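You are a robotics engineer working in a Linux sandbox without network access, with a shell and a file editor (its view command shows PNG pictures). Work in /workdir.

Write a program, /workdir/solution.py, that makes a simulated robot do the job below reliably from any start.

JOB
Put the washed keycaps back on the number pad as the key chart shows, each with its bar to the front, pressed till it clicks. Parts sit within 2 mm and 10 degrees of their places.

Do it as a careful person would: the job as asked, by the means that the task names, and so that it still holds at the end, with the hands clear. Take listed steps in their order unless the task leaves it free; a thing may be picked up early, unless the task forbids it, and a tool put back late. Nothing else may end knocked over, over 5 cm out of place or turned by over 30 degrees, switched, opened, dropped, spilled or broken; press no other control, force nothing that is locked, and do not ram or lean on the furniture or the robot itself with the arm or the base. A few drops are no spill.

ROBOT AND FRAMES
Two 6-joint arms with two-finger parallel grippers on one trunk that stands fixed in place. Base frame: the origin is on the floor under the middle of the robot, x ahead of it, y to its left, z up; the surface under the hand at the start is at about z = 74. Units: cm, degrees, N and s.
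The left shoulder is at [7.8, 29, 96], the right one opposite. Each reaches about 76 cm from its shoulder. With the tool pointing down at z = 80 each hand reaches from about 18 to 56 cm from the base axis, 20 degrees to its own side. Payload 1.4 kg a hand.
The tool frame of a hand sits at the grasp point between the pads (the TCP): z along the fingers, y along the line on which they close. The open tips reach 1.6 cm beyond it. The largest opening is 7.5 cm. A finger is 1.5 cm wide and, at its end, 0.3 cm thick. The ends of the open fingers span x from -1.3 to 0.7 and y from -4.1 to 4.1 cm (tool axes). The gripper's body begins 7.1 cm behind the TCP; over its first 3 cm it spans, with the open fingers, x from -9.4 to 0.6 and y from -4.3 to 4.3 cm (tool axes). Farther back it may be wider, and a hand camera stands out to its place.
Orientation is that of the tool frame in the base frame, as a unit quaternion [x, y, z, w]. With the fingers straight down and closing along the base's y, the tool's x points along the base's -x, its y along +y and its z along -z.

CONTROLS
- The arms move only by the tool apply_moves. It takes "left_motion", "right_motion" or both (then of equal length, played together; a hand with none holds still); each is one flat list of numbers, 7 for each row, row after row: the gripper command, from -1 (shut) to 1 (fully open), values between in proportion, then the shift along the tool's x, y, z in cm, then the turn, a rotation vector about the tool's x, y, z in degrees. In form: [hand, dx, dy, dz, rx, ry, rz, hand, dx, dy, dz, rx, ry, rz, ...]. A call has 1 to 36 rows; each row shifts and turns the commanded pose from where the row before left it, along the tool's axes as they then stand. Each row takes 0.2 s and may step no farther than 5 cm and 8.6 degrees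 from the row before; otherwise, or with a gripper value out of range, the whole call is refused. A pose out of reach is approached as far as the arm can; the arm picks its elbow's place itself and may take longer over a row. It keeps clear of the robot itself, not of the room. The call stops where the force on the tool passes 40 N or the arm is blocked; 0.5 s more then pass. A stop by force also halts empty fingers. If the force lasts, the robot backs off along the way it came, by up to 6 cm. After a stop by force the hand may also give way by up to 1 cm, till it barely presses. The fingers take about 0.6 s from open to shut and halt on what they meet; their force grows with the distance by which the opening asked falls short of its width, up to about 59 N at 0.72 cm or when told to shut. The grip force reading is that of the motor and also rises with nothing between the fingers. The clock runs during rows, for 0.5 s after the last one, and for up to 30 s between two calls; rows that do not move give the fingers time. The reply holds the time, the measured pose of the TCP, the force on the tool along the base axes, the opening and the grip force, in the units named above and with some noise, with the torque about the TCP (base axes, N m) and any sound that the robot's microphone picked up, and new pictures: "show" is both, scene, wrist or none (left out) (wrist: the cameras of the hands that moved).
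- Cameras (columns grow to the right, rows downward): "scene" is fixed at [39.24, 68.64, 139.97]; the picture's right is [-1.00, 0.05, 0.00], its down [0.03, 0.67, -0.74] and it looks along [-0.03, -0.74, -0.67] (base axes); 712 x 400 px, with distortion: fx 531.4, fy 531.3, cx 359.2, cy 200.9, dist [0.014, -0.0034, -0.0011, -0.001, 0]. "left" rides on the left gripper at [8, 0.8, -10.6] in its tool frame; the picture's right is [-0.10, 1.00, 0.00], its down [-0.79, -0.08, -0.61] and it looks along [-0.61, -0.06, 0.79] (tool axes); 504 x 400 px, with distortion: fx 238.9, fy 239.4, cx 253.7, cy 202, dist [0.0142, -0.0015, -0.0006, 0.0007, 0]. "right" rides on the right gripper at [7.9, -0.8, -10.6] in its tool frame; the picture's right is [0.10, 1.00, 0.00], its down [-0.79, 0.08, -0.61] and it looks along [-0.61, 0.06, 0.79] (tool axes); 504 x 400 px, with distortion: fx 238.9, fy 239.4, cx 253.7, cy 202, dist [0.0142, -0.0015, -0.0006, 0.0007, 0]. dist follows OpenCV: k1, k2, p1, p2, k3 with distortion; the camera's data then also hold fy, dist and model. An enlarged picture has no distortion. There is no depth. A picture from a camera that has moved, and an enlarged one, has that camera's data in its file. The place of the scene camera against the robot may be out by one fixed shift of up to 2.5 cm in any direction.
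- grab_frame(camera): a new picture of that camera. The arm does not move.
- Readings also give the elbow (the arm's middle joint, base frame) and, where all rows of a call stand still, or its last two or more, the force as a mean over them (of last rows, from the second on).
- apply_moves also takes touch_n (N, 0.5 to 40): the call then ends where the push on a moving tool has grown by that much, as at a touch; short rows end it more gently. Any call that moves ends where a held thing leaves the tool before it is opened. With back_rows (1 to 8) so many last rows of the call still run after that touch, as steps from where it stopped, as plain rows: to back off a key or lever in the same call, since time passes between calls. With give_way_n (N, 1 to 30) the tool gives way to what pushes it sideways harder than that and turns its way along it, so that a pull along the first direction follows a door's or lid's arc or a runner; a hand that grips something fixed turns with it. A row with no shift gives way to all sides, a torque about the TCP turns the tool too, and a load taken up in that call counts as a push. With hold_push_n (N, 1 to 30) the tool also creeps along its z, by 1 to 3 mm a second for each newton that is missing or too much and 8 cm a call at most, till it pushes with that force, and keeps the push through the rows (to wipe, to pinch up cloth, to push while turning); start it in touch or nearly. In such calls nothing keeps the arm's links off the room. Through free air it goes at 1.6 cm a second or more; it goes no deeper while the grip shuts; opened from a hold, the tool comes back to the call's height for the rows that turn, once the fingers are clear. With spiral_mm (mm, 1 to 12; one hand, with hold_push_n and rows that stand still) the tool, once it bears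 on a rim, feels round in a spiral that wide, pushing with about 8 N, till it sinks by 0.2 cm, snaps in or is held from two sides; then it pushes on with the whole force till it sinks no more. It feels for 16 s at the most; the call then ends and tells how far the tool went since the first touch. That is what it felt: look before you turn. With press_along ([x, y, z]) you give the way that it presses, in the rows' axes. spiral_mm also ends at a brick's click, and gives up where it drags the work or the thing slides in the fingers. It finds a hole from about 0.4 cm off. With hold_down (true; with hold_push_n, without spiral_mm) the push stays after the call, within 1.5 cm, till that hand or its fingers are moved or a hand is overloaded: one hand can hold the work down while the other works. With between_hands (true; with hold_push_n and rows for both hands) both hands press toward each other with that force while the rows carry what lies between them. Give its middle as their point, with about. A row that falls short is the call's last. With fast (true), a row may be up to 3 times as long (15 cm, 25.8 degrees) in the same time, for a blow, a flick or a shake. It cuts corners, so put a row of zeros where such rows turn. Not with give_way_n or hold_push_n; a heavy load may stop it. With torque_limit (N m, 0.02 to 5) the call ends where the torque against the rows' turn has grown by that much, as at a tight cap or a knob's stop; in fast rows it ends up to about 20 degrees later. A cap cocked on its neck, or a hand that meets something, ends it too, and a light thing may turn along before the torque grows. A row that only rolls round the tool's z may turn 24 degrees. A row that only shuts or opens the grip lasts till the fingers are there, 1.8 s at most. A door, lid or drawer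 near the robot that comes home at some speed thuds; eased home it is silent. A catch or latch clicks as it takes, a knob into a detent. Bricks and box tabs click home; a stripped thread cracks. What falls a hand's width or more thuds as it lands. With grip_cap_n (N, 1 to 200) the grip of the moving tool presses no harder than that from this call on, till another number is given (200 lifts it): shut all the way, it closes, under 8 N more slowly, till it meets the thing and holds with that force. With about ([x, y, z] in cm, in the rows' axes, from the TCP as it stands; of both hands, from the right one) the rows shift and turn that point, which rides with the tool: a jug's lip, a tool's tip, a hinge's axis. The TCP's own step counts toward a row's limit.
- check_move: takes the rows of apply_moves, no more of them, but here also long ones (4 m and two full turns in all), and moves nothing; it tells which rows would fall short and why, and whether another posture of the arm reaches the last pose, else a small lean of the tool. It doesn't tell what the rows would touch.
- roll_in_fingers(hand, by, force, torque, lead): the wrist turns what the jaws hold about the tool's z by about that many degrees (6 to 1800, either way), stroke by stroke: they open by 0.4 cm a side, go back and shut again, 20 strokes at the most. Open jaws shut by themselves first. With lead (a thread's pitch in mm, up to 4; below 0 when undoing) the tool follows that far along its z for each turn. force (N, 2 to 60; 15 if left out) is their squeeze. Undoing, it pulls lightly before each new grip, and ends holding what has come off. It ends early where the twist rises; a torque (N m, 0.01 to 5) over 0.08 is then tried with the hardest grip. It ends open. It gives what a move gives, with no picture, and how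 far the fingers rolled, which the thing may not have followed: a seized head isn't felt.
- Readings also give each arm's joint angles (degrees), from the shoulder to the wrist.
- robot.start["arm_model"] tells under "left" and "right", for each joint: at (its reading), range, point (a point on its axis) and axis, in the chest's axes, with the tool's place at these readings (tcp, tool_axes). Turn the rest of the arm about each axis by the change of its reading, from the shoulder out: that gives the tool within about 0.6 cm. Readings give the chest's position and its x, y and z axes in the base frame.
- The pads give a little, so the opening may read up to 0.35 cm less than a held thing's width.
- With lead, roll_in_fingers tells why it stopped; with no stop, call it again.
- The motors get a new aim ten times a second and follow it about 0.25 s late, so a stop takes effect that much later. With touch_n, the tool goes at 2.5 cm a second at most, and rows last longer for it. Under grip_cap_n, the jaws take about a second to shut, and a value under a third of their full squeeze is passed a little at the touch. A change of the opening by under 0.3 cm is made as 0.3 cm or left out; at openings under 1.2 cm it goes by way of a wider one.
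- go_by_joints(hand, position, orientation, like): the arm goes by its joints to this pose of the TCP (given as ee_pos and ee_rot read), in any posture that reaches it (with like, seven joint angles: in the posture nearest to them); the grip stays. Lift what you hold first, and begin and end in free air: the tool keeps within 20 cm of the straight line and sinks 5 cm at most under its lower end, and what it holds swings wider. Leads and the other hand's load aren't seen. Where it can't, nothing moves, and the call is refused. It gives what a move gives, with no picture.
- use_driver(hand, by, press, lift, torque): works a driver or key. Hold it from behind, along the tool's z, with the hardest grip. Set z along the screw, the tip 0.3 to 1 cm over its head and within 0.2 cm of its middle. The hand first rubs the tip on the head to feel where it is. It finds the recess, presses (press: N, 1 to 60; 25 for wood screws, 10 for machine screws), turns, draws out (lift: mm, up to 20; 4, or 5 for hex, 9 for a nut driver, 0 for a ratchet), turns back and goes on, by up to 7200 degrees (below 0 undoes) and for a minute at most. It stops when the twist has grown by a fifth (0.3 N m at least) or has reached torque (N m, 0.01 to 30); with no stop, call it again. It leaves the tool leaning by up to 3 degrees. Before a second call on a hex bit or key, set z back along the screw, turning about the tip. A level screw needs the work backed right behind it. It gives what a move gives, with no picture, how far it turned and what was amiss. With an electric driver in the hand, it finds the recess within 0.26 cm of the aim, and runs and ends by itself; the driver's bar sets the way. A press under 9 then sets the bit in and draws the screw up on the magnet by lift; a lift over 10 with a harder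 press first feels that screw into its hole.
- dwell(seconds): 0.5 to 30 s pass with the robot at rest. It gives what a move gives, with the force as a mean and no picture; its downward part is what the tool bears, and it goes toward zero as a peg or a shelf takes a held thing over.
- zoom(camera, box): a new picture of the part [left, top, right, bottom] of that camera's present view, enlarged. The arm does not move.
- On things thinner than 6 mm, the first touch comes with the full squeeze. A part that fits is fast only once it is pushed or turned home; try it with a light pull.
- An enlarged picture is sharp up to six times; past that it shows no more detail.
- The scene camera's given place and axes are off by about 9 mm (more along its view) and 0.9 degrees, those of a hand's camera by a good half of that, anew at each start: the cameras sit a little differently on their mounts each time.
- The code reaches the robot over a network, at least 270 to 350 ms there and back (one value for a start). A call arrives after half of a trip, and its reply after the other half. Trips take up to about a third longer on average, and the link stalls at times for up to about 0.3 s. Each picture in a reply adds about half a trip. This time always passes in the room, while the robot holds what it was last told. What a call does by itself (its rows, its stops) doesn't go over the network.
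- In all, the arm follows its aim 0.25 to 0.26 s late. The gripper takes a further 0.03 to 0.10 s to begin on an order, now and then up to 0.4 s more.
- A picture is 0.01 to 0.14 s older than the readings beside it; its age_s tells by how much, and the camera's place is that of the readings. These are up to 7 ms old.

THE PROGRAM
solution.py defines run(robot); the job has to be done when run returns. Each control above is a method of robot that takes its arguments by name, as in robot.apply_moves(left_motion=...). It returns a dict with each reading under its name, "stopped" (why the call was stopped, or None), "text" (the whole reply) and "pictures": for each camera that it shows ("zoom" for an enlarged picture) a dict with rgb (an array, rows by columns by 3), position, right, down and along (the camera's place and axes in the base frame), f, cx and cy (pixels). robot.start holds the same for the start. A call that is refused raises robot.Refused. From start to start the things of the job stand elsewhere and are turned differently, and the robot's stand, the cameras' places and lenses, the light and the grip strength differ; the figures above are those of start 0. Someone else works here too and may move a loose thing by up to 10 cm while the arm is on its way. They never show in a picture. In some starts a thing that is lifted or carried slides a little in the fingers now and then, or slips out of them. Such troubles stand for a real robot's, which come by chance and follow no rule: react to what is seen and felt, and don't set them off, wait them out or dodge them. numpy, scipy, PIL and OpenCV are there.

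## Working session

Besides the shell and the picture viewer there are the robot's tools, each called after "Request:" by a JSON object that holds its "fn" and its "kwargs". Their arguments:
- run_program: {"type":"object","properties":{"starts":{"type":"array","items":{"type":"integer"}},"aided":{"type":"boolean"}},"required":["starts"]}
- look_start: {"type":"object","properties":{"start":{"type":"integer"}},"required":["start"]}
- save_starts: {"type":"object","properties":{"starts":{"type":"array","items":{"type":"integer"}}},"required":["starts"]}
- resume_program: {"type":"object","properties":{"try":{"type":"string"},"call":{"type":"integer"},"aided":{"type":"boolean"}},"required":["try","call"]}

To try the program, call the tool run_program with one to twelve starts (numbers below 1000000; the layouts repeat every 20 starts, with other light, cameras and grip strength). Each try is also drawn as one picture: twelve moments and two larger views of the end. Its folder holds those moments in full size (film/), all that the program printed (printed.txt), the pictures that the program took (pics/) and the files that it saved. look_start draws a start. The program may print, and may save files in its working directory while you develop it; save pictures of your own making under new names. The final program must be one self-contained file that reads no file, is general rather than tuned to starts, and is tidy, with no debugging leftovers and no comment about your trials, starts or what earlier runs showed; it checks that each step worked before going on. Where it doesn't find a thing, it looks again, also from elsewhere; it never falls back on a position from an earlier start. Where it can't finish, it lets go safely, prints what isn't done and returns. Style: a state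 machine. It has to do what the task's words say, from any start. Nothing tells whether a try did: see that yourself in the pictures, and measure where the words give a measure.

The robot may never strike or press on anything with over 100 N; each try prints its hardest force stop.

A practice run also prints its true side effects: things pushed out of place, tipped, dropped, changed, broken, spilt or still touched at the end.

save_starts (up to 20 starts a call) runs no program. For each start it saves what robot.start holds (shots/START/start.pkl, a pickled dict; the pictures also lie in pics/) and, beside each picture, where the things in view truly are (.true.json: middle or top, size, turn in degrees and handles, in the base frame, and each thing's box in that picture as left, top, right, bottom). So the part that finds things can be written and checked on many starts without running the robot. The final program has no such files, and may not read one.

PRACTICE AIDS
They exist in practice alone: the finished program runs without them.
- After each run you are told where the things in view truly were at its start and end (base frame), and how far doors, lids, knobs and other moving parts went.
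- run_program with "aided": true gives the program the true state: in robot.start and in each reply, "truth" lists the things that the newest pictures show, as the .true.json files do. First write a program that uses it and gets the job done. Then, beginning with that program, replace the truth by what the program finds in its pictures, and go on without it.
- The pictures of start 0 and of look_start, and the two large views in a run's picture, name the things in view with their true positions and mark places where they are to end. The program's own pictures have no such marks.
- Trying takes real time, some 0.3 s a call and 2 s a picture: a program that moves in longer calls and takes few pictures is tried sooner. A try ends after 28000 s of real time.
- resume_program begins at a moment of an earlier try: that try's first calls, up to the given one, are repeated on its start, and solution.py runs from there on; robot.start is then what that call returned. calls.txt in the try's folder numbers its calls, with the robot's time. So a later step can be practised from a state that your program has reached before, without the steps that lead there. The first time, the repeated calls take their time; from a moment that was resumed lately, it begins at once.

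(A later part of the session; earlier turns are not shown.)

```bash
cd /workdir; cat src/35_find.py src/37_fallen.py src/40_arm.py
```

```text
# ---------------------------------------------------------------- finding things without a guess

PAD_SHARE, CAP_SHARE = 0.8, 0.7  # the share of a thing's edges that a sound fit meets
LIKENESS = 0.83  # the correlation that a print reaches with its own template


def disc(radius):
    return cv2.getStructuringElement(cv2.MORPH_ELLIPSE, (2 * int(radius) + 1,) * 2)


def peaks(score, radius, floor):
    """Rows and columns of the local maxima above floor, best first."""
    found = np.argwhere((score >= cv2.dilate(score, disc(radius))) & (score > floor))
    return found[np.argsort(-score[tuple(found.T)])]


def mean_over(kernel, image, seen):
    """The mean of what is in view under a kernel, and the share of the kernel that is in view."""
    kernel, seen = np.float32(kernel / kernel.sum()), seen.astype(np.float32)
    share = cv2.filter2D(seen, -1, kernel, borderType=cv2.BORDER_CONSTANT)
    return cv2.filter2D(image * seen, -1, kernel, borderType=cv2.BORDER_CONSTANT) / np.maximum(share, 0.05), share


def pad_guesses(picture, camera, bodies):
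    """Likely poses of the pad in the room: where a dark frame of its size lies on the lighter table."""
    area, scale = pose([50, 5, PAD_Z + 0.8]), 3
    colours, seen, points = picture.top_view(inv(camera) @ area, [28, 40], scale, bodies)
    red = np.log(colours[..., 0] + 10)
    grid = np.dstack(np.meshgrid(*[np.arange(-9 * scale, 9 * scale + 1) / scale] * 2))
    yaws, scores = np.arange(0, 180, 7.5), []
    for yaw in yaws:
        local = grid @ turn([0, 0, yaw])[:2, :2]
        beyond = np.abs(local) - PAD_HALF
        rim, outside = np.abs(beyond.max(2) + 0.6) < 0.6, np.abs(beyond.max(2) - 0.9) < 0.7
        steps = []
        for axis, sign in ((0, 1), (0, -1), (1, 1), (1, -1)):
            side = (beyond.argmax(2) == axis) & (local[..., axis] * sign > 0)
            (inner, in_view), (outer, out_view) = (mean_over(part & side, red, seen) for part in (rim, outside))
            steps.append(np.clip(outer - inner, -0.5, 1.2) * np.clip(3 * np.minimum(in_view, out_view), 0, 1))
        scores.append(np.mean(steps, 0) + 0.5 * np.min(steps, 0))
    scores = np.array(scores)
    return [flat_pose(*apply(area, points[r, c])[:2], PAD_Z, yaws[scores[:, r, c].argmax()])
            for r, c in peaks(scores.max(0), 4 * scale, 0.25)]


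def cap_guesses(picture, camera, bodies):
    """Likely places of caps in the room, best first: small patches that stand out from a plain surround."""
    area, scale = pose([48, 5, TABLE_Z + 0.6]), 5
    colours, seen, points = picture.top_view(inv(camera) @ area, [30, 50], scale, bodies)
    level = np.log(colours + 15)
    rounded_level = np.uint8(np.clip((level - 2.7) * 85, 0, 255))
    rounded_level[~seen] = np.median(rounded_level[seen], 0) if seen.any() else 0
    change = level - (cv2.medianBlur(rounded_level, 6 * scale + 1) / 85 + 2.7)
    grey = change.mean(2, keepdims=True)
    odd = np.float32(np.sqrt(grey[..., 0] ** 2 + 6 * np.square(change - grey).mean(2)))
    radius = np.hypot(*np.meshgrid(*[np.arange(-4 * scale, 4 * scale + 1) / scale] * 2))
    middle, in_view = mean_over(np.exp(-0.5 * (radius / 0.7) ** 2), np.minimum(odd, 0.9), seen)
    busy, _ = mean_over((radius > 2.2) & (radius < 3.2), np.float32(odd > 0.12), seen)
    steps = np.round([turn([0, 0, yaw])[:2, 0] * 2.8 * scale for yaw in range(0, 180, 15)]).astype(int)
    ridge = np.max([np.minimum(np.roll(middle, step, (0, 1)), np.roll(middle, -step, (0, 1))) for step in steps], 0)
    rating = np.minimum(middle - 1.3 * ridge, 0.15) * (1 - busy) * (in_view > 0.8)
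    found = [tuple(at) for at in peaks(middle * (in_view > 0.3), 2.2 * scale, 0.06) if rating[tuple(at)] > 0.03]
    return [apply(area, points[at]) for at in sorted(found, key=lambda at: -rating[at])]


def catch_pad(picture, guess, seated, others):
    """Fit the pad from a rough guess that may also be turned by quarter turns."""
    def marks_at(T):
        return picture.visible(T, edge_marks(rectangle(PAD_HALF - 0.03, 1.12), BLUE, 0.25), others @ T)

    best = guess, 0.0, np.eye(6)
    for yaw in (0, 90, 20, -20):
        T = start = guess @ flat_pose(0, 0, 0, yaw)
        for reach in (2.0, 0.8, 0.3):
            T = picture.fit(T, marks_at, start, [2, 2, 2, 3, 3, 20], reach)[0]
        for half_turn in (0, 180):
            fit = fit_pad(picture, T @ flat_pose(0, 0, 0, half_turn), seated, others, [1, 1, 1, 4, 4, 4], 2.2)
            best = max(best, fit, key=lambda fit: fit[1])
        if best[1] > PAD_SHARE:
            break
    return best


PRINT_SCALE, PRINT_YAWS = 24, range(0, 360, 6)
PRINT_DISC = disc(15) > 0


def standardised(rows):
    rows = rows - rows.mean(-1, keepdims=True)
    return rows / (norm(rows, axis=-1, keepdims=True) + 1e-3)


@lru_cache(None)
def print_templates(key):
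    """The middle of a cap's top as top_view would show it, one row of pixels for each yaw."""
    size, rows = 4 * len(PRINT_DISC), []
    for yaw in PRINT_YAWS:
        outlines = [line @ turn([0, 0, -yaw])[:2, :2] * 4 * PRINT_SCALE + (size - 1) / 2 for line in legend(key)]
        ink = np.zeros((size, size), np.uint8)
        cv2.fillPoly(ink, [np.int32(line * 16) for line in outlines], 255, cv2.LINE_AA, 4)
        ink = cv2.resize(np.float32(ink), PRINT_DISC.shape, interpolation=cv2.INTER_AREA)
        rows.append(cv2.GaussianBlur(ink, (0, 0), 0.8)[PRINT_DISC])
    return standardised(np.array(rows))


def ink_windows(grey, light):
    """The disc round each pixel, as light or dark strokes against the plastic beside them, in sun or shade."""
    plastic = cv2.morphologyEx(grey, cv2.MORPH_OPEN if light else cv2.MORPH_CLOSE, disc(6))
    ink = -plastic / grey if light else -grey / plastic
    return standardised(np.lib.stride_tricks.sliding_window_view(ink, PRINT_DISC.shape)[..., PRINT_DISC])


def read_print(picture, camera, point, keys=CHART, reach=1.2):
    """Which cap stands upright near a point of the table: (likeness, key, pose in the room), best first."""
    plane = pose([*point[:2], TABLE_Z + PRINT_Z])
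    colours, _, points = picture.top_view(inv(camera) @ plane, 0.625 + reach, PRINT_SCALE, NOTHING)
    grey = cv2.GaussianBlur(colours @ np.float32(CHANNEL[BRIGHT]), (0, 0), 0.5) + 8
    windows = {light: ink_windows(grey, light) for light in {key in TEAL for key in keys}}
    results = []
    for key in keys:
        rows = windows[key in TEAL]
        likeness = (rows.reshape(-1, rows.shape[2]) @ print_templates(key).T).reshape(*rows.shape[:2], -1)
        row, column, k = np.unravel_index(likeness.argmax(), likeness.shape)
        x, y, _ = apply(plane, points[row + len(PRINT_DISC) // 2, column + len(PRINT_DISC) // 2])
        results.append((likeness.max(), key, flat_pose(x, y, TABLE_Z, PRINT_YAWS[k])))
    return sorted(results, key=lambda result: -result[0])


# ---------------------------------------------------------------- a cap that lies any way up

FALLEN_RATING = 24  # the support that a fallen cap's edges reach in a fair view


def colour_likeness(key, colours):
    """From 0 to 1: how well each pixel suits the cap's plastic, in light or shade."""
    red, green, blue = np.moveaxis(np.log(colours + 8), -1, 0)
    if key in TEAL:
        margin = np.minimum(green - red - 0.3, green - blue + 0.25)
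    elif key == 'enter':
        margin = np.minimum(red - green - 0.35, green - blue - 0.25)
    else:
        bright = green - np.percentile(green, 90) + 1.4
        margin = np.minimum.reduce([red - blue + 0.12, 0.3 - np.abs(red - green), bright])
    return np.clip(0.5 + 5 * margin, 0, 1)


class EdgeMaps:
    """A view straight at a point, split into its edges of eight directions, less those of known things.

    The point, the bodies that hide parts of the view and the known marks are given in the camera's frame.
    """

    def __init__(self, picture, key, point, half, scale, others, known):
        self.key, self.scale, self.distance = key, scale, norm(point)
        self.frame = pose(R=aligning(UP, point))
        colours, seen, _ = picture.top_view(self.frame @ pose(UP * self.distance), half, scale, others)
        self.size = len(seen)
        level = cv2.GaussianBlur(np.log(colours + 20), (0, 0), 0.7)
        gx, gy = (cv2.Sobel(level, -1, *d, scale=1 / 4).reshape(1, -1, 3) for d in ((1, 0), (0, 1)))
        slopes = np.array([contrast(gx * np.cos(a) + gy * np.sin(a), np.array([ANY])).reshape(seen.shape)
                           for a in np.arange(8) * np.pi / 8])
        edges = np.tanh(np.maximum(slopes - np.roll(slopes, 4, 0) - 0.6 * (slopes.max(0) - slopes), 0) / 0.09)
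        explained = np.zeros(edges.shape, np.uint8)
        explained[tuple(self.cells(inv(self.frame)[None], known)[0].T)] = 1
        explained = explained | np.roll(explained, 1, 0) | np.roll(explained, -1, 0)
        maps, width = [], np.ones((2 * int(0.12 * scale) + 1,) * 2)
        for edge, mask in zip(np.float32(edges), explained):
            ridge = cv2.GaussianBlur(cv2.dilate(edge, np.ones((2, 2))), (0, 0), 0.6) - 0.45
            maps.append(np.where(cv2.dilate(mask, width), np.minimum(ridge, -0.1), ridge))
        self.maps = np.float32(np.array([*maps, 3 * colour_likeness(key, colours) - 2.6]) * seen)

    def cells(self, poses, marks):
        """Map, row and column of each mark, for each pose in this view's frame."""
        axes = poses[:, :3, :3].transpose(0, 2, 1)
        points = marks[:, :3] @ axes + poses[:, None, :3, 3]
        along = marks[:, 3:6] @ axes
        along = along - points * along[..., 2:] / points[..., 2:]
        layer = np.round(np.arctan2(along[..., 0], -along[..., 1]) * 8 / np.pi).astype(int) % 8
        uv = np.round(points[..., 1::-1] / points[..., 2:] * self.distance * self.scale + self.size / 2 - 0.1)
        return np.dstack([layer, np.clip(uv, 0, self.size - 1).astype(int)])

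    def templates(self, poses):
        """For each pose, the cells of the cap's edges that show, and those of a few points that tell its colour."""
        wires, hollow = wire_frame(self.key), hollow_marks(self.key)[::3]
        inner = np.c_[MIDDLE + 0.6 * (cap_corners(self.key)[:32:2] - MIDDLE), np.ones((16, 4))]
        eye = inv(poses)[:, :3, 3]
        facing = np.maximum(eye @ wires[:, 7:10].T, eye @ wires[:, 10:].T) > 0.12 * self.distance
        shows = np.c_[facing, hollow_in_view(self.key, hollow, eye), np.ones((len(poses), len(inner)), bool)]
        cells = self.cells(poses, np.vstack([wires[:, :7], hollow, inner]))
        cells[:, -len(inner):, 0] = 8
        return [each[chosen] for each, chosen in zip(cells, shows)]

    def rate(self, T):
        """How well the picture supports a cap at T, in the camera's frame; not at all if the colour is wrong."""
        cells = self.templates((inv(self.frame) @ T)[None])[0]
        support = self.maps[tuple(cells.T)]
        return support.sum() if support[cells[:, 0] == 8].mean() > -1.1 else -99

    def search(self, reach):
        """The best pose, in the camera's frame, for each way that the cap may be turned, best first."""
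        k, count = np.arange(300) + 0.5, int(reach * self.scale)
        spins = np.arange(0, 180 if EXTRA[self.key].any() else 90, 11.25)
        angles = [(a, b, c) for a, b in zip(k * 137.508, np.degrees(np.arccos(1 - k / 150))) for c in spins]
        poses = np.array([pose(UP * self.distance, R) @ pose(-MIDDLE)
                          for R in Rotation.from_euler('ZYZ', angles, degrees=True).as_matrix()])
        found = []
        for T, cells in zip(poses, self.templates(poses)):
            score = np.zeros((2 * count + 1,) * 2, np.float32)
            for layer, row, column in cells.tolist():
                score += self.maps[layer, row - count:row + count + 1, column - count:column + count + 1]
            row, column = np.subtract(divmod(score.argmax(), len(score)), count) / self.scale
            found.append((score.max(), T, [column, row, self.distance]))
        found.sort(key=lambda each: -each[0])
        return [self.frame @ pose(R=aligning(UP, ray)) @ T for _, T, ray in found[:300]]


def spun(key, T):
    """The poses that differ from T only in which way the print faces."""
    return [T @ flat_pose(0, 0, 0, yaw) for yaw in range(0, 360, 180 if EXTRA[key].any() else 90)]


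def alike(key, T, U):
    return norm(apply(T, MIDDLE) - apply(U, MIDDLE)) < 0.3 and min(angle_between(V, U) for V in spun(key, T)) < 16


def lowest(key, T):
    return apply(T, cap_corners(key))[:, 2].min()


def at_rest(T):
    """The pose turned about the cap's middle till it lies on the face that is nearest to the bottom."""
    faces = np.array([-UP, UP, *CAP_SIDES]) @ T[:3, :3].T
    return pose(apply(T, MIDDLE), aligning(faces[faces[:, 2].argmin()], -UP) @ T[:3, :3]) @ pose(-MIDDLE)


def on_table(key, T):
    return shifted(T, UP * (TABLE_Z - lowest(key, T)))


def find_fallen(picture, camera, key, point, reach, others, known):
    """Poses in the room that a cap may have whose middle shows within reach of a point: (rating, pose), best first."""
    back, guesses, fits = inv(camera), [], []
    coarse, fine = (EdgeMaps(picture, key, apply(back, point), reach + 2.6, scale, others, known) for scale in (13, 26))
    for guess in coarse.search(reach):
        if len(guesses) < 20 and not any(alike(key, guess, T) for T in guesses):
            guesses.append(guess)
    outline = partial(cap_marks, picture, key, others, printed=False)
    for guess in guesses:
        T = picture.fit(guess, outline, guess, [1, 1, 1, 12, 12, 12], 0.14)[0]
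        rest = back @ at_rest(camera @ T)
        rest = picture.fit(rest, outline, rest, [1, 1, 1, 0.7, 0.7, 0.7], 0.1)[0]
        fits += [(fine.rate(T), T), (fine.rate(rest) + 8, rest)]
    for rating, T in sorted(fits, key=lambda fit: -fit[0])[:4]:
        for U in spun(key, T) if inv(T)[2, 3] > 0.3 * norm(T[:3, 3]) else []:
            U, share, _ = fit_cap(picture, key, U, others, [0.5, 0.5, 0.5, 8, 8, 8], 0.25)
            if share > 0.85 and len(picture.visible(U, legend_marks(key), others @ U)) > 20:
                fits.append((fine.rate(U) + 30, U))
    return [(rating, camera @ T) for rating, T in sorted(fits, key=lambda fit: -fit[0])]


# ---------------------------------------------------------------- the arms

TABLE_Z, PAD_Z = 74.0, 74.2
OPEN, EMPTY, GRIP_FORCE, REACH = 7.5, 0.55, 30, 70
STIFFNESS = np.radians([80, 80, 80, 10, 10, 10])  # N m for each degree that a joint is off its aim
FLEX = 1.1  # the links bend too
FRICTION = np.array([0.28, 1.0, 0.6, 0.55, 0.5, 0.45])  # degrees by which a moving joint trails its aim


class Dropped(Exception):
    """The fingers have lost what they held."""


class Arm:
    """One arm, steered in joint angles. q is what the motors read; q + offset is where the links are."""

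    def __init__(self, robot, hand):
        self.robot, self.hand, self.side = robot, hand, 1 if hand == 'left' else -1
        self.chain = Chain(robot.start, hand)
        self.offset, self.lag = np.zeros(6), np.array([-FRICTION, FRICTION])
        self.grip, self.parked, self.snapped = OPEN, False, False
        self.read(robot.start)
        self.aim = self.q
        self.hold = None  # the pose of a held cap in the tool
        self.shunned = []  # tool poses at which something went wrong
        self.wide = Picture(robot.start['pictures'][hand])
        self.given_mount = self.mount = inv(self.chain.tool(self.q)) @ self.wide.place
        self.mount_share = 0.4

    def read(self, reply):
        R = Rotation.from_quat(reply[self.hand + '_ee_rot']).as_matrix()
        self.q = self.chain.angles(pose(reply[self.hand + '_ee_pos'], R))
        self.opening, self.readings = reply[self.hand + '_opening'], reply[self.hand + '_joint angles']
        self.snapped |= 'snap' in reply.get('text', '')

    def settle(self):
        """Command the very pose that the arm is in: this ends any push and makes the aim known again."""
        self.aim, T = self.q, self.chain.tool(self.q)
        try:
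            self.read(self.robot.go_by_joints(hand=self.hand, position=T[:3, 3].tolist(), like=list(self.readings),
                                              orientation=Rotation.from_matrix(T[:3, :3]).as_quat().tolist()))
        except self.robot.Refused as refusal:
            print(f'The {self.hand} arm could not settle: {refusal}')
        dev_settle(self)  # dev

    @property
    def tool(self):
        return self.chain.tool(self.q + self.offset)

    @property
    def camera(self):
        return self.tool @ self.mount

    def joints(self, T):
        return self.chain.angles(T) - self.offset

    def room(self, T):
        """Degrees that one or many tool poses leave to the nearest joint limit or the stretched elbow."""
        q = self.joints(T)
        low, high = self.chain.limits.T
        return np.minimum(np.minimum(q - low, high - q).min(-1) * 3, q[..., 2] + min(self.offset[2], 0) - 1e-3)

    def between(self, a, b, step=4.8):
        """Joint aims from a to b, in steps that fit a row."""
        count = 1
        while True:
            aims = np.linspace(a, b, count + 1)
            tools = [self.chain.tool(q) for q in aims]
            moves = np.array([twist_of(inv(A) @ B) for A, B in zip(tools, tools[1:])])
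            excess = max(norm(moves[:, :3], axis=1).max() / step, norm(moves[:, 3:], axis=1).max() / 8.4)
            if excess <= 1:
                return list(aims[1:])
            count = max(count + 1, int(count * excess))

    def send(self, path):
        """Play joint aims as rows; a number among them is a new opening. True if nothing stopped the arm."""
        steps, last = [], self.aim
        for item in path:
            if np.ndim(item) == 0:
                self.grip, item = float(item), last
            steps += [(self.grip, q) for q in self.between(last, item)]
            last = item
        for first in range(0, len(steps), 36):
            rows = []
            for grip, q in steps[first:first + 36]:
                rows += [2 * grip / OPEN - 1, *twist_of(inv(self.chain.tool(self.aim)) @ self.chain.tool(q))]
                self.aim = q
            reply = self.robot.apply_moves(**{self.hand + '_motion': [float(x) for x in rows]},
                                           grip_cap_n=GRIP_FORCE, show='none')
            self.read(reply)
            dev_move(self, reply, steps)  # dev
            astray = reply['stopped'] or 'out of reach' in reply['text']
            if astray:
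                self.settle()
            if self.hold is not None and self.opening < EMPTY:
                raise Dropped
            if astray:
                return False
        return True

    def route(self, start, goal, step):
        """Joint aims between two postures on a way that sinks below neither of them."""
        aims = self.between(start, goal, step)
        heights = np.linspace(*(self.chain.tool(q + self.offset)[2, 3] for q in (start, goal)), len(aims) + 1)[1:]
        for k, z in enumerate(heights):
            T = self.chain.tool(aims[k] + self.offset)
            T = shifted(T, UP * max(0, z - T[2, 3]))
            aims[k] = self.joints(T) if self.room(T) > 0 else aims[k]
        return self.between(start, aims[0])[:-1] + aims

    def lead(self, way):
        """How far the aim has to lie beyond the joints' goal when they move this way."""
        share = np.clip(0.5 + way, 0, 1)
        return self.lag[0] * (1 - share) + self.lag[1] * share

    def rise(self, z):
        """Joint aims that take the tool straight up to height z, or as far as it can go."""
        T = self.tool
        count = int(np.ceil(max(0, z - T[2, 3] - 0.1) / 1.2))
        poses = [shifted(T, UP * height) for height in np.linspace(0, z - T[2, 3], count + 1)[1:]]
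        return [q + self.lead(q - self.q) for q in (self.joints(U) for U in poses if self.room(U) > 0)]

    def travel(self, T, z, opening=None):
        """Go up to height z at least, over, and down to the tool pose T; after a stop, go on by a higher way."""
        if self.parked:
            self.settle()
        self.parked, goal, grip = False, self.joints(T), self.grip
        for height in (z, z + 1, z + 5):
            self.grip = grip
            up, above = self.rise(height), shifted(T, UP * max(0, height - T[2, 3]))
            over = self.route(up[-1] if up else self.aim, self.joints(above) if self.room(above) > 0 else goal,
                              4.8 if self.hold is None else 2.6)
            last = goal + self.lead(goal - ([self.q] + up + over)[-2])
            if self.send([*up, *([] if opening in (None, grip) else [opening]), *over, last]):
                return True
        return False

    def pushing(self, q, force):
        """How far the aims have to lie beyond the joints for the fingertips to press straight down."""
        J = self.chain.jacobian(q + self.offset, [0, 0, TIP_Z])
        return FLEX * np.degrees(J[2] * -force / 100) / STIFFNESS

    def land(self, T, height, force=0):
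        """Come straight down to T from that height, all joints' play taken up first, and bear on it lightly."""
        self.snapped = False
        steps = np.array([self.joints(shifted(T, UP * h)) for h in np.linspace(height, 0, int(height / 0.45) + 2)])
        slope = (steps[-1] - steps[-2]) * (len(steps) - 1) / height
        way = np.where(slope > 0.1, 1, -1)
        back, lead = steps[0] - 0.4 * way + self.lead(-way), self.lead(way)
        path = self.rise(T[2, 3] + height - 0.4) + [back, back, *(steps + lead)]
        path += [path[-1] + self.pushing(steps[-1], force) * part for part in (0.5, 1)]
        if not self.send(path + [path[-1] if force else steps[-1] + self.lead(0)]):
            return False
        J = self.chain.jacobian(self.q, UP * TIP_Z) * np.array([1, 1, 1, 0.15, 0.15, 0.15])[:, None]
        short = np.linalg.solve(J.T @ J + 0.04 ** 2 * np.eye(6), J.T @ J @ (steps[-1] - self.q))
        log('    landed', -short, way, -(J @ short)[:3])  # dev
        if not force:
            self.lag[(way + 1) // 2, range(6)] += 0.4 * np.clip(short, -0.4, 0.4)
        return True

    def press(self, force):
        """Press straight down and ease off again. True if it has clicked since the landing began."""
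        rest, push = self.q, self.pushing(self.q, 1)
        most, peak = (rest + push * part + self.lead(push * part) for part in (min(force, 18), force))
        self.send(self.between(self.aim, most, 3.0) + [most, peak, peak, rest + self.lead(-0.25 * np.sign(push))])
        return self.snapped

    def park(self):
        if not self.parked:
            self.parked = self.travel(pose([26, 42 * self.side, 96], pointing(0, 0)), 86)

    def look(self, point=None, zoom=1.0):
        """A picture enlarged about a point of the room, or about a pixel of the wide view."""
        if point is None:
            point = self.wide.size / 2
        uv = point if len(point) == 2 else self.wide.pixels(apply(inv(self.camera), point))
        half = self.wide.size / zoom / 2
        uv = np.clip(uv, half, self.wide.size - half)
        box = [int(x) for x in np.round(np.r_[uv - half, uv + half])]
        shot = self.robot.zoom(camera=self.hand, box=box)['pictures']['zoom']
        picture = Picture(shot)
        self.q = self.chain.angles(picture.place @ inv(self.given_mount))
        dev_look(self, shot)  # dev
        return picture

    def fingers(self, margin=0.06):
        """The gripper as bodies in the camera's frame."""
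        return finger_bodies(self.opening, margin) @ self.mount

    def hidden(self, key, margin=0.06):
        """What the hand hides of the picture, a held cap included."""
        held = [] if self.hold is None else [cap_body(key, 0.15) @ inv(self.hold) @ self.mount]
        return np.array([*self.fingers(margin), *held])

    def calibrate(self):
        """Find how the camera truly sits on the hand from its view of the open fingertips."""
        picture = self.look(self.tool[:3, 3], 2.4)
        marks, given = finger_marks(self.opening), inv(self.given_mount)
        starts = [picture.slide(shifted(given, [0, 0, depth]), marks, 1.2) for depth in (-1.2, -0.4, 0.4, 1.2)]
        fits = [picture.fit(T, lambda _: marks, given, [2, 2, 2, 0.3, 0.3, 0.3]) for T in starts]
        T, share, _ = max(fits, key=lambda fit: fit[1])
        log('mount', self.hand, twist_of(self.given_mount @ T), share)  # dev
        if share > self.mount_share:
            self.mount, self.mount_share = inv(T), share
        return share > 0.8
```

```bash
cd /workdir; cat src/50_belief.py src/60_plan.py src/65_look.py
```

```text
# ---------------------------------------------------------------- what is known

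def standing(T):
    """Whether a cap stands on its foot on the table."""
    return lean_of(T) < 12 and T[2, 3] < TABLE_Z + 1.2


class Belief:
    """Where the things are. A Kalman filter ties the arms' joint offsets to the places of the pad and the caps."""

    PAD_SLOTS = np.arange(12, 15)
    CAP_SLOTS = {key: np.arange(15, 17) + 2 * k for k, key in enumerate(CHART)}

    def __init__(self, arms):
        self.arms, self.postures = arms, {arm: arm.q for arm in arms}
        self.pad = flat_pose(50, 5, PAD_Z, 0)
        self.loose = {}  # poses in the room
        self.seated = {}  # poses in the pad's frame
        self.places = {key: np.zeros(2) for key in CHART}  # where each cap was last seen standing
        self.cov = np.diag(np.square([1.5, 3, 4, 4, 2, 2] * 2 + [20, 20, 180] + [200, 200] * len(CHART)))
        for arm in arms:
            q = arm.chain.angles(pose([45, 10 * arm.side, 85], pointing(0, 10)))
            self.update(self.rows(arm, arm.chain.jacobian(q)[:3]), np.zeros(3), 0.7 ** 2 * np.eye(3))

    def rows(self, arm, by_joints, slots=PAD_SLOTS, by_thing=0):
        """The filter's rows for a measurement by one arm, whose offsets drift as its posture changes."""
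        own = 6 * self.arms.index(arm) + np.arange(6)
        self.cov[own, own] += 0.08 ** 2 + (0.004 * norm(arm.q - self.postures[arm])) ** 2
        self.postures[arm] = arm.q
        H = np.zeros((len(by_joints), len(self.cov)))
        H[:, own], H[:, slots] = by_joints, by_thing
        return H

    def surprise(self, H, miss, noise):
        return miss @ inv(H @ self.cov @ H.T + 4 * noise) @ miss

    def update(self, H, miss, noise):
        gain = self.cov @ H.T @ inv(H @ self.cov @ H.T + noise)
        step = gain @ miss
        self.cov = self.cov - gain @ H @ self.cov
        for k, each in enumerate(self.arms):
            each.offset = each.offset + step[6 * k:6 * k + 6]
        self.pad = flat_pose(*self.pad[:2, 3] + step[12:14], PAD_Z, yaw_of(self.pad) + step[14])
        self.places = {key: place + step[self.CAP_SLOTS[key]] for key, place in self.places.items()}
        self.loose = {key: shifted(T, [*step[self.CAP_SLOTS[key]], 0]) for key, T in self.loose.items()}

    def compare(self, arm, T, cov, expected):
        """Joint Jacobian, miss and noise, in base axes, of a thing fitted at T in the arm's camera."""
        seen = arm.camera @ T
        axes = np.kron(np.eye(2), seen[:3, :3])
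        miss = np.r_[expected[:3, 3] - seen[:3, 3], turn_of(expected[:3, :3] @ seen[:3, :3].T)]
        noise = 4 * axes @ cov @ axes.T + np.diag(np.square([0.08, 0.08, 0.08, 0.4, 0.4, 0.4]))
        return arm.chain.jacobian(arm.q + arm.offset, (arm.mount @ T)[:3, 3]), miss, noise

    def saw_pad(self, arm, T, cov):
        """Take in a fit of the pad. Gives its pose as this arm now sees it."""
        own, seen = self.PAD_SLOTS, arm.camera @ T
        self.cov[own, own] += np.square([0.05, 0.05, 0.4])
        J, miss, noise = self.compare(arm, T, cov, self.pad)
        H = self.rows(arm, J, own, -np.eye(6)[:, [0, 1, 5]])
        if abs(miss[5]) > 10 or self.surprise(H, miss, noise) > 30:
            log('    PAD MOVED', miss)  # dev
            self.pad = flat_pose(*seen[:2, 3], PAD_Z, yaw_of(seen))
            self.cov[own, own] += np.square([20, 20, 90])
            J, miss, noise = self.compare(arm, T, cov, self.pad)
        self.update(H, miss, noise)
        log('    pad miss', miss, 'offset', arm.offset)  # dev
        return arm.camera @ T

    def saw_cap(self, arm, key, T, cov):
        """Take in a fit of a loose cap. Gives its pose as this arm now sees it."""
        own, seen = self.CAP_SLOTS[key], arm.camera @ T
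        if not standing(seen):
            self.loose[key] = on_table(key, seen) if lowest(key, seen) < TABLE_Z + 0.6 else seen
            return seen
        J, miss, noise = self.compare(arm, T, cov, flat_pose(*self.places[key], TABLE_Z, yaw_of(seen)))
        H = self.rows(arm, J, own, -np.eye(6)[:, :2])
        moved = self.surprise(H[:2], miss[:2], noise[:2, :2]) > 9
        log('    capmiss', miss[:2], moved)  # dev
        self.cov[own, own] += 200 ** 2 if moved else 0.2 ** 2
        self.update(H[:5], miss[:5], noise[:5, :5] + np.diag([0.04, 0.04, 0.01, 2, 2]))
        seen = arm.camera @ T
        self.loose[key] = flat_pose(*seen[:2, 3], TABLE_Z, yaw_of(seen))
        log('    cap', key, seen[:3, 3], round(yaw_of(seen)), 'miss', miss[2:5])  # dev
        return flat_pose(*seen[:3, 3], yaw_of(seen))

    def take(self, key):
        """A cap leaves its place."""
        del self.loose[key]
        self.cov[self.CAP_SLOTS[key], self.CAP_SLOTS[key]] += 200 ** 2

    def seat(self, key, z=REST_Z, pad=None):
        """The level pose of a cap over its switch."""
        pad = self.pad if pad is None else pad
        return flat_pose(*apply(pad, SPOT[key] + UP * z), yaw_of(pad))

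    def on_stem(self, key):
        """Whether a loose cap sits on its own switch the right way round."""
        T, seat = self.loose[key], self.seat(key)
        return angle_between(T, seat) < 15 and np.all(np.abs(T - seat)[:3, 3] < [0.3, 0.3, 0.45])

    def flanks(self, key, hold):
        """On how many of its two gripped sides a cap in its place has a seated neighbour."""
        across, sides = np.argmax(np.abs(hold[1, :2])), set()
        for other in self.seated.keys() - {key}:
            step = SPOT[other] - SPOT[key]
            apart = (np.abs(step[:2]) - EXTRA[key] - EXTRA[other]) / PITCH
            if apart[across] < 1.1 and apart[1 - across] < 0.5:
                sides.add(step[across] > 0)
        return len(sides)

    def missing(self):
        return [key for key in CHART if key not in self.seated and key not in self.loose]

    def clearance(self, points, but=None):
        """How far the nearest of the points (... by n by 3) stays from the pad, its keys and the loose caps."""
        boxes = [(self.pad, [*PAD_HALF, PLATE_Z])]
        boxes += [(T @ pose(MIDDLE), [*CAP_FOOT + EXTRA[key], MIDDLE[2]])
                  for key, T in self.loose.items() if key != but]
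        for key in CHART:
            sizes = ([[*0.8 + EXTRA[key], SEAT_Z + CAP_HEIGHT]] if key in self.seated
                     else [[0.62, 0.62, SLIDER_Z], [0.22, 0.22, STEM_Z]])
            boxes += [(self.seat(key, 0), half) for half in sizes]
        return np.min([(np.abs(apply(inv(T), points)) - half).max(-1).min(-1) for T, half in boxes], 0)

    def possible(self, key, T):
        """Whether a cap can lie at T: it is borne by something and runs into nothing."""
        gap = min(self.clearance(apply(T, wire_frame(key)[:, :3]), key), lowest(key, T) - TABLE_Z)
        return abs(gap) < 0.5

    def known_edges(self, picture, camera, pad, but):
        """Marks, in the camera's frame, on the edges that the pad and the other caps show in a picture."""
        caps = {key: pad @ T for key, T in self.seated.items()} | self.loose
        caps = {key: T for key, T in caps.items() if key != but}
        marks = [moved_marks(pad, PLATE_MARKS), moved_marks(pad, PAD_MARKS)]
        marks += [moved_marks(pad @ pose(SPOT[key]), SWITCH_MARKS) for key in CHART if key not in self.seated]
        marks += [moved_marks(T, part) for key, T in caps.items() for part in (wire_frame(key), legend_marks(key))]
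        bodies = [cap_body(key, -0.04) @ inv(T) for key, T in caps.items()]
        bodies.append(frustum(PAD_HALF - 0.15, -1, PAD_HALF - 0.15, 1.05) @ inv(pad))
        return moved_marks(inv(camera), picture.visible(inv(camera), np.vstack(marks), bodies))


# ---------------------------------------------------------------- choosing a grasp

GRIP_HEIGHT = 0.72  # of the fingertips over a cap's foot: low enough to hold, high enough to fit between keys
DEEP_GRIP = 0.52  # for a cap that is only set down elsewhere
HOVER = 2.2
TILTS = np.arange(-25, 46, 5)
MIN_ROOM = 8
LENS = np.vstack([rectangle([1.6, 2.4], z) for z in (-12.2, -9)]) + [8, 0, 0]
TIPS, POKE = rectangle([0.54, 0.9], 1.55), np.array([0.5, 0, 1.57])  # corners of the tips on a cap, and shut

# reach: the tool's pose on the cap as it lies; hold: the cap's pose in the tool; goal: the tool's pose to set it down.
Plan = namedtuple('Plan', 'arm reach hold width opening goal', defaults=[None])


def each_applied(poses, points):
    return points @ poses[:, :3, :3].transpose(0, 2, 1) + poses[:, None, :3, 3]


def fingers_at(point, yaw, tilt):
    """The tool pose whose fingertips are over the point, their lowest corner level with it."""
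    R = pointing(yaw, tilt)
    middle = R @ [0.324 * np.clip(tilt / 25, -1, 1), 0, 1.55]
    return pose(point - np.r_[middle[:2], (TIPS @ R[2]).min()], R)


def hand_points(opening):
    """Points on the open fingers and on the camera, in the tool frame."""
    rows = [[x, side * (opening / 2 + y * (0.3 + 0.25 * (TIP_Z - z))), z] for z in (1.55, 0.5, -0.5)
            for side in (1, -1) for x in np.linspace(0.6, -0.54 - 0.9 * (TIP_Z - z), 4) for y in (0, 1)]
    return np.vstack([rows, LENS])


def crowding(free):
    """The cost of leaving only so much room round the hand."""
    return 80 * np.maximum(0, 0.5 - free) + 1500 * np.maximum(0, -0.05 - free)


def strain(arm, poses):
    """The cost of working at one or many tool poses and just above; infinite beyond reach or too near the trunk."""
    above = poses.copy()
    above[..., 2, 3] += HOVER + 0.8
    room = np.minimum(arm.room(poses), arm.room(above))
    cost, wrist_x = np.maximum(0, 37 - room), poses[..., 0, :] @ [0, 0, -25, 1]
    for T in arm.shunned:
        near = norm(poses[..., :3, 3] - T[:3, 3], axis=-1) < 1.5
        cost = cost + 30 * near * (np.sum(poses[..., :3, :3] * T[:3, :3], (-1, -2)) > 2.98)
    return np.where((room < MIN_ROOM) | (wrist_x < 17), np.inf, cost)


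def grip_choices(key, cap, height):
    """Fingertip points and spare openings with which a cap may be taken, with their costs."""
    if standing(cap):
        points = [(0, apply(cap, UP * height))]
    else:
        heights, middle = apply(cap, cap_corners(key))[:, 2], apply(cap, UP * 0.35)
        floor, top = max(heights.min(), TABLE_Z), heights.max()
        points = [(60 / (top - z), np.r_[middle[:2], z]) for z in np.arange(floor + 0.3, top - 0.3, 0.22)]
    return [(cost + extra, point, spare) for cost, point in points for extra, spare in ((0, 1.6), (20, 0.9), (60, 0.3))]


def blindness(belief, key, tools):
    """The cost, for each tool pose, of something standing between the camera and the cap."""
    cap = apply(belief.loose[key], MIDDLE) + UP * (0.3 if standing(belief.loose[key]) else -0.3)
    eyes = each_applied(tools, LENS.mean(0, keepdims=True)) + UP * HOVER
    return 70 * (belief.clearance(cap + (eyes - cap) * np.linspace(0.1, 0.7, 14)[:, None], key) < 0.1)


def grasps(belief, key, height):
    """All ways to take a loose cap by two sides: (cost, tilt, plan). A skewed cap squares up as the fingers shut."""
    cap, options = belief.loose[key], []
    choices, middle = grip_choices(key, cap, height), apply(cap, MIDDLE)
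    for axis, sign in product(range(2), (1, -1)):
        across, width = cap[:3, axis] * sign, 2 * (CAP_FOOT + EXTRA[key][axis])
        if abs(across[2]) > 0.75:
            continue
        yaw, level = np.degrees(np.arctan2(-across[0], across[1])), across * [1, 1, 0] / norm(across[:2])
        squared = pose(middle, aligning(across, level) @ cap[:3, :3]) @ pose(-MIDDLE)
        span = max(width, np.ptp(apply(cap, cap_corners(key)) @ level))
        for skew in (0, 12, -12, 24, -24):
            turned = np.array([fingers_at(np.zeros(3), yaw + skew, tilt) for tilt in TILTS])
            hands = np.array([each_applied(turned, hand_points(span + spare)) + point for _, point, spare in choices])
            costs = np.array([[cost] for cost, _, _ in choices]) + crowding(belief.clearance(hands, key))
            costs += blindness(belief, key, pose(choices[0][1]) @ turned)
            for T, tilt, cost, k in zip(turned, TILTS, costs.min(0), costs.argmin(0)):
                _, point, spare = choices[k]
                cost += abs(skew) + 2 * width + 100 * across[2] ** 2 + max(0, tilt - 30)
                tool, hold = shifted(T, point), inv(fingers_at(point, yaw, tilt)) @ squared
                options += [(cost + strain(arm, tool), tilt, Plan(arm, inv(cap) @ tool, hold, width, span + spare))
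                            for arm in belief.arms]
    return [option for option in options if np.isfinite(option[0])]


def plan_seating(belief, key, limit):
    """The best grasp, at no more than that cost, with which the cap can go straight onto its switch, or None."""
    best = limit, None
    for cost, tilt, plan in grasps(belief, key, GRIP_HEIGHT) if standing(belief.loose[key]) else []:
        cost += strain(plan.arm, belief.seat(key) @ inv(plan.hold)) + 3 * plan.arm.parked
        cost += abs(tilt - 3) + 8 * max(0, tilt - 30) + 8 * max(0, -10 - tilt) + 5 * belief.flanks(key, plan.hold) ** 2
        best = min(best, (cost, plan), key=lambda option: option[0])
    log('  seating cost', round(float(best[0]), 1))  # dev
    return best[1]


def free_spots(belief, key):
    """A few roomy places on the table: (cost, point), the cost growing away from where both arms reach well."""
    grid = np.array([[x, y, TABLE_Z] for x in np.arange(29, 47.0) for y in np.arange(-22, 23.0)])
    tight = 4 * np.maximum(0, 4.5 - belief.clearance(grid[:, None] + UP * 0.1, key)) ** 2
    wishes = [(36, 0), *product([36], (-7, 7)), *product((32, 42), (-15, 15))]
    chosen = {np.argmin(tight + 0.5 * norm(grid[:, :2] - wish, axis=1)) for wish in wishes}
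    return [(tight[k] + max(0, norm(grid[k, :2] - wishes[0]) - 7), grid[k]) for k in chosen]


def work_left(belief, R):
    """How far from being seated a cap is that is let go with these axes (... by 3 by 3)."""
    lean = np.degrees(np.arccos(np.clip(R[..., 2, 2], -1, 1)))
    yaw = np.degrees(np.arctan2(R[..., 1, 0] - R[..., 0, 1], R[..., 0, 0] + R[..., 1, 1]))
    upright = np.abs(wrap(yaw - yaw_of(belief.pad))) / 3 + 2 * lean + 4 * np.maximum(0, lean - 40)
    on_side = 350 + 80 * np.abs(R[..., 1, 2]) + np.abs(lean - 100) + 4 * np.maximum(0, lean - 113)
    return np.where(lean < 52, upright, np.where(lean < 122, on_side, 800 + 80 * np.abs(R[..., 1, :2]).min(-1)))


def plan_regrasp(belief, key, options):
    """The best way to set the cap down nearer, better turned or more upright, or None."""
    turns = np.array([fingers_at(UP * GRIP_HEIGHT, *each) for each in product(range(-180, 180, 15), TILTS)])
    spots = free_spots(belief, key)
    goals = np.array([shifted(T, spot) for _, spot in spots for T in turns])
    effort = np.repeat([cost for cost, _ in spots], len(turns))
    effort += crowding(belief.clearance(each_applied(goals, LENS), key))
    effort = {arm: effort + strain(arm, goals) for arm in belief.arms}
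    best = np.inf, None
    for cost, tilt, plan in options:
        left = np.tile(work_left(belief, turns[:, :3, :3] @ plan.hold[:3, :3]), len(spots))
        costs = cost + abs(tilt) / 4 + effort[plan.arm] + left
        best = min(best, (costs.min(), plan._replace(goal=goals[costs.argmin()])), key=lambda option: option[0])
    log('  regrasp cost', round(float(best[0]), 1))  # dev
    if best[1] is None:
        return None
    plan = best[1]
    bottom = min(lowest(key, plan.goal @ plan.hold), apply(plan.goal, TIPS)[:, 2].min())
    return plan._replace(goal=shifted(plan.goal, UP * (TABLE_Z - bottom)))


def easiest(arms, turns, costs, place):
    """The arm and the tool pose, of those that place(arm, R) gives for each yaw and tilt, that cost least."""
    best = np.inf, None, None
    for arm in arms:
        poses = np.array([place(arm, pointing(*each)) for each in turns])
        total = (costs + strain(arm, poses) + 3 * np.maximum(0, poses[:, 0, 3] - 52) + 4 * arm.parked
                 - 0.3 * arm.side * poses[:, 1, 3].mean())
        best = min(best, (total.min(), arm, poses[total.argmin()]), key=lambda option: option[0])
    return best[1:]


def plan_view(arms, point, distance, yaw):
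    """An arm and a tool pose from which a point of the table shows in the free upper part of the picture."""
    turns = np.array(list(product(range(yaw - 30, yaw + 31, 10), TILTS)))
    return easiest(arms, turns, np.abs(turns - [yaw, 0]) @ [0.3, 0.5],
                   lambda arm, R: pose(point - R @ apply(arm.mount, distance * np.array([0, -0.42, 0.91])), R))


def plan_push(arms, point):
    """An arm and a tool pose that set the lowest corner of the shut fingertips on a point."""
    turns = np.array(list(product(range(-60, 61, 15), TILTS[TILTS >= 10])))
    return easiest(arms, turns, np.abs(turns) @ [0.1, 1], lambda _, R: pose(point - R @ POKE, R))


# ---------------------------------------------------------------- looking

CARRY_Z = PAD_Z + RIM_Z + HOVER + GRIP_HEIGHT + TIP_Z
NEAR, FAR = 22, 29  # distances from which the table is viewed


def patches(middle, step, R=np.eye(3)):
    """The middles of three by three squares about a point."""
    return [middle + R[:3, :2] @ each for each in product((0, -step, step), repeat=2)]


class Lookout:
    """The arms, what is known, and the ways of finding out more. arm and key are the ones at work."""

    def __init__(self, robot):
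        self.arms = [Arm(robot, hand) for hand in ('left', 'right')]
        self.belief = Belief(self.arms)
        self.arm, self.key, self.last_seen = self.arms[0], None, {}

    def use(self, arm):
        for other in self.arms:
            if other is not arm:
                other.park()
        self.arm = arm
        return arm

    def view(self, point, distance, yaw=0, arms=None):
        """Bring a camera over a point of the table. True if one got there."""
        arm, T = plan_view(arms or self.arms, np.r_[point[:2], TABLE_Z], distance, yaw)
        return arm is not None and self.use(arm).travel(T, CARRY_Z, OPEN if arm.hold is None else None)

    def frame(self, point, width):
        """A picture that is about that wide at a point of the room."""
        return self.arm.look(point, np.clip(2.1 * norm(point - self.arm.camera[:3, 3]) / width, 1, 6))

    def wanted(self):
        """The caps being looked for: the one at work, or all unknown ones before the work begins."""
        return [key for key in self.belief.missing() if self.key in (None, key)]

    def expected(self):
        """Where the cap at work is looked for first."""
        return self.last_seen.get(self.key, self.belief.pad[:3, 3])

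    def unexplored(self, point):
        """Whether a point lies within reach and beside all that is known."""
        in_reach = any(norm(point[:2] - arm.chain.base) < REACH for arm in self.arms)
        return in_reach and self.belief.clearance(point[None]) > 0.8

    def spot_pad(self):
        """Look for the pad anywhere in view. True if it was found."""
        arm, belief = self.arm, self.belief
        guesses = pad_guesses(arm.look(), arm.camera, arm.hidden(self.key, 0.25))[:2]
        for guess in guesses + [belief.pad] * (self.key is not None):
            picture = self.frame(guess[:3, 3], 21)
            T, share, cov = catch_pad(picture, inv(arm.camera) @ guess, belief.seated, arm.hidden(self.key))
            log('  spot_pad', (arm.camera @ T)[:3, 3], round(yaw_of(arm.camera @ T)), round(share, 2))  # dev
            if self.credible(T, share):
                belief.saw_pad(arm, T, cov)
                return True
        return False

    def credible(self, T, share):
        """Whether a fit of the pad can be trusted; it takes less where it agrees with what is known."""
        seen, known = self.arm.camera @ T, self.belief.pad
        agrees = norm((seen - known)[:2, 3]) < 0.7 and angle_between(seen, known) < 6
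        return share > (0.6 if agrees else PAD_SHARE) and lean_of(seen) < 10 and abs(seen[2, 3] - PAD_Z) < 3

    def track_pad(self, picture, seated=None):
        """Fit the pad near where it should be. Gives its pose as the arm sees it, or None."""
        arm, belief, fits = self.arm, self.belief, []
        guess = inv(arm.camera) @ belief.pad
        for search, depth in ((0.6, 0), (1.5, 0), (1.5, 0.7), (1.5, -0.7)):
            fits.append(fit_pad(picture, shifted(guess, UP * depth), seated or belief.seated, arm.hidden(self.key),
                                [1, 1, 1, 2, 2, 3], search))
            if fits[-1][1] > PAD_SHARE:
                break
        T, share, cov = max(fits, key=lambda fit: fit[1])
        log('  pad', round(share, 2))  # dev
        return belief.saw_pad(arm, T, cov) if self.credible(T, share) else None

    def read_cap(self, picture, point, reach):
        """Note the cap that stands near a point of the table. Gives its name and its pose as seen, or two Nones."""
        arm = self.arm
        readings = read_print(picture, arm.camera, point, reach=reach)
        log('  read', readings[0][1], round(float(readings[0][0]), 2), readings[1][1], round(float(readings[1][0]), 2))  # dev
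        fits = [(likeness, key, *fit_cap(picture, key, inv(arm.camera) @ guess, arm.fingers(), [1, 1, 1, 3, 3, 8], 0.1))
                for likeness, key, guess in readings if likeness > max(LIKENESS, readings[0][0] - 0.06)]
        if fits:
            _, key, T, share, cov = max(fits, key=lambda fit: fit[0] + fit[3])
            if share > CAP_SHARE and standing(arm.camera @ T) and key not in self.belief.seated:
                return key, self.belief.saw_cap(arm, key, T, cov)
            log('  POOR cap fit', key, share)  # dev
        return None, None

    def fallen_near(self, picture, point, reach, pad):
        """The rating and the pose of the best shape near a point that could be the cap at work."""
        arm, belief = self.arm, self.belief
        known = belief.known_edges(picture, arm.camera, pad, self.key)
        fits = find_fallen(picture, arm.camera, self.key, point, reach, arm.fingers(), known)
        rating, T = next((fit for fit in fits if belief.possible(self.key, fit[1])), (0, None))
        log('  fallen', round(rating), '' if T is None else (apply(T, MIDDLE), round(lean_of(T))))  # dev
        return rating / (1.3 if EXTRA[self.key].any() else 1), T

    def spot_cap(self, point, reach):
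        """Look closely at a point. Gives the cap's name, its pose as seen, and whether its print was read."""
        arm, belief = self.arm, self.belief
        raised = point[2] > TABLE_Z + 1.5
        picture = self.frame(point, 10 if raised else 8.4)
        key, T = (None, None) if raised else self.read_cap(picture, point, reach)
        if key or self.key not in belief.missing():
            return key, T, key is not None
        pad = self.track_pad(picture) if raised else None
        rating, T = self.fallen_near(picture, point, reach + 0.5, belief.pad if pad is None else pad)
        if rating < FALLEN_RATING + max(0, norm((point - self.expected())[:2]) - 10) / 2:
            return None, None, False
        key, upright = self.read_cap(picture, T[:3, 3], 0.6) if standing(T) else (None, None)
        if key:
            return key, upright, True
        return self.key, belief.saw_cap(arm, self.key, inv(arm.camera) @ T, np.eye(6)), False

    def scan(self, blanks=4):
        """Look closely at the things in view that are not yet known, till so many have turned out to be no caps."""
        points = cap_guesses(self.arm.look(), self.arm.camera, self.arm.hidden(self.key, 0.25))
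        if self.key in self.last_seen:
            points.sort(key=lambda point: norm((point - self.expected())[:2]))
        for point in points:
            if self.wanted() and blanks and self.unexplored(point):
                blanks -= self.spot_cap(point, 1.2)[0] is None

    def sweep(self, point):
        """Go over the table about a point tile by tile, for the print of a cap that does not stand out."""
        arm = self.arm
        for tile in patches(np.r_[point[:2], TABLE_Z + CAP_HEIGHT], 12):
            if self.wanted() and arm.wide.inside(arm.wide.pixels(apply(inv(arm.camera), tile))):
                picture = self.frame(tile, 20)
                found = [read_print(picture, arm.camera, patch, [self.key], 2.1)[0] for patch in patches(tile, 4)]
                found = [(likeness, T[:3, 3]) for likeness, _, T in found if self.unexplored(T[:3, 3])]
                likeness, place = max(found, key=lambda each: each[0], default=(0, None))
                log('  sweep', tile, round(float(likeness), 2), place)  # dev
                if likeness > 0.93 * LIKENESS:
                    self.read_cap(self.frame(place, 8.4), place, 1.2)

    def comb(self, point):
        """Go over the surroundings of a point patch by patch, for a cap that lies on or against something."""
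        middle = np.r_[point[:2], TABLE_Z + 1.5]
        picture = self.frame(middle, 21)
        pad = self.belief.pad
        found = [self.fallen_near(picture, patch, 3.1, pad) for patch in patches(middle, 5.4, pad)]
        for rating, T in sorted(found, key=lambda each: -each[0])[:3]:
            if self.wanted() and rating > 0.7 * FALLEN_RATING:
                self.spot_cap(apply(T, MIDDLE), 1.0)

    def follow_cap(self, cap):
        """Fit a standing cap anew from close by. Gives its pose as the arm now sees it."""
        arm = self.arm
        picture = arm.look(apply(cap, UP * 0.6), 4.5)
        T, share, cov = fit_cap(picture, self.key, inv(arm.camera) @ cap, arm.fingers(), [1, 1, 1, 3, 3, 5], 0.5)
        log('  follow', round(share, 2))  # dev
        return self.belief.saw_cap(arm, self.key, T, cov) if share > CAP_SHARE else cap

    def see_held(self, zoom):
        """Fit the held cap and the pad in one picture. Gives whether the cap showed, and the pad's pose or None."""
        arm = self.arm
        cap = (arm.tool @ arm.hold)[:3, 3]
        toward = apply(self.belief.pad, UP * 2) - cap
        picture = arm.look(cap + toward * min(0.5, 1.6 / norm(toward)), zoom)
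        guess = inv(arm.mount) @ arm.hold
        for search in (0.5, 1.0):
            T, share, _ = fit_cap(picture, self.key, guess, arm.fingers(), [0.4, 0.4, 0.4, 8, 8, 5], search)
            log('  held', twist_of(inv(self.plan.hold) @ arm.mount @ T), round(share, 2), arm.opening)  # dev
            if share > CAP_SHARE:
                arm.hold = arm.mount @ T
                return True, self.track_pad(picture)
        return False, None

    def shows_print(self, picture, key, seat):
        """Whether a cap's print shows at a pose on the pad."""
        def marks_at(T):
            return picture.visible(T, legend_marks(key), self.arm.fingers() @ T)

        guess = inv(self.arm.camera) @ seat
        T, share, _ = picture.match(guess, marks_at, [0.15, 0.15, 0.03, 1, 1, 5], 0.15)
        log('  print', key, twist_of(inv(guess) @ T), round(share, 2))  # dev
        return share > 0.75 and norm((T - guess)[:3, 3]) < 0.3
```

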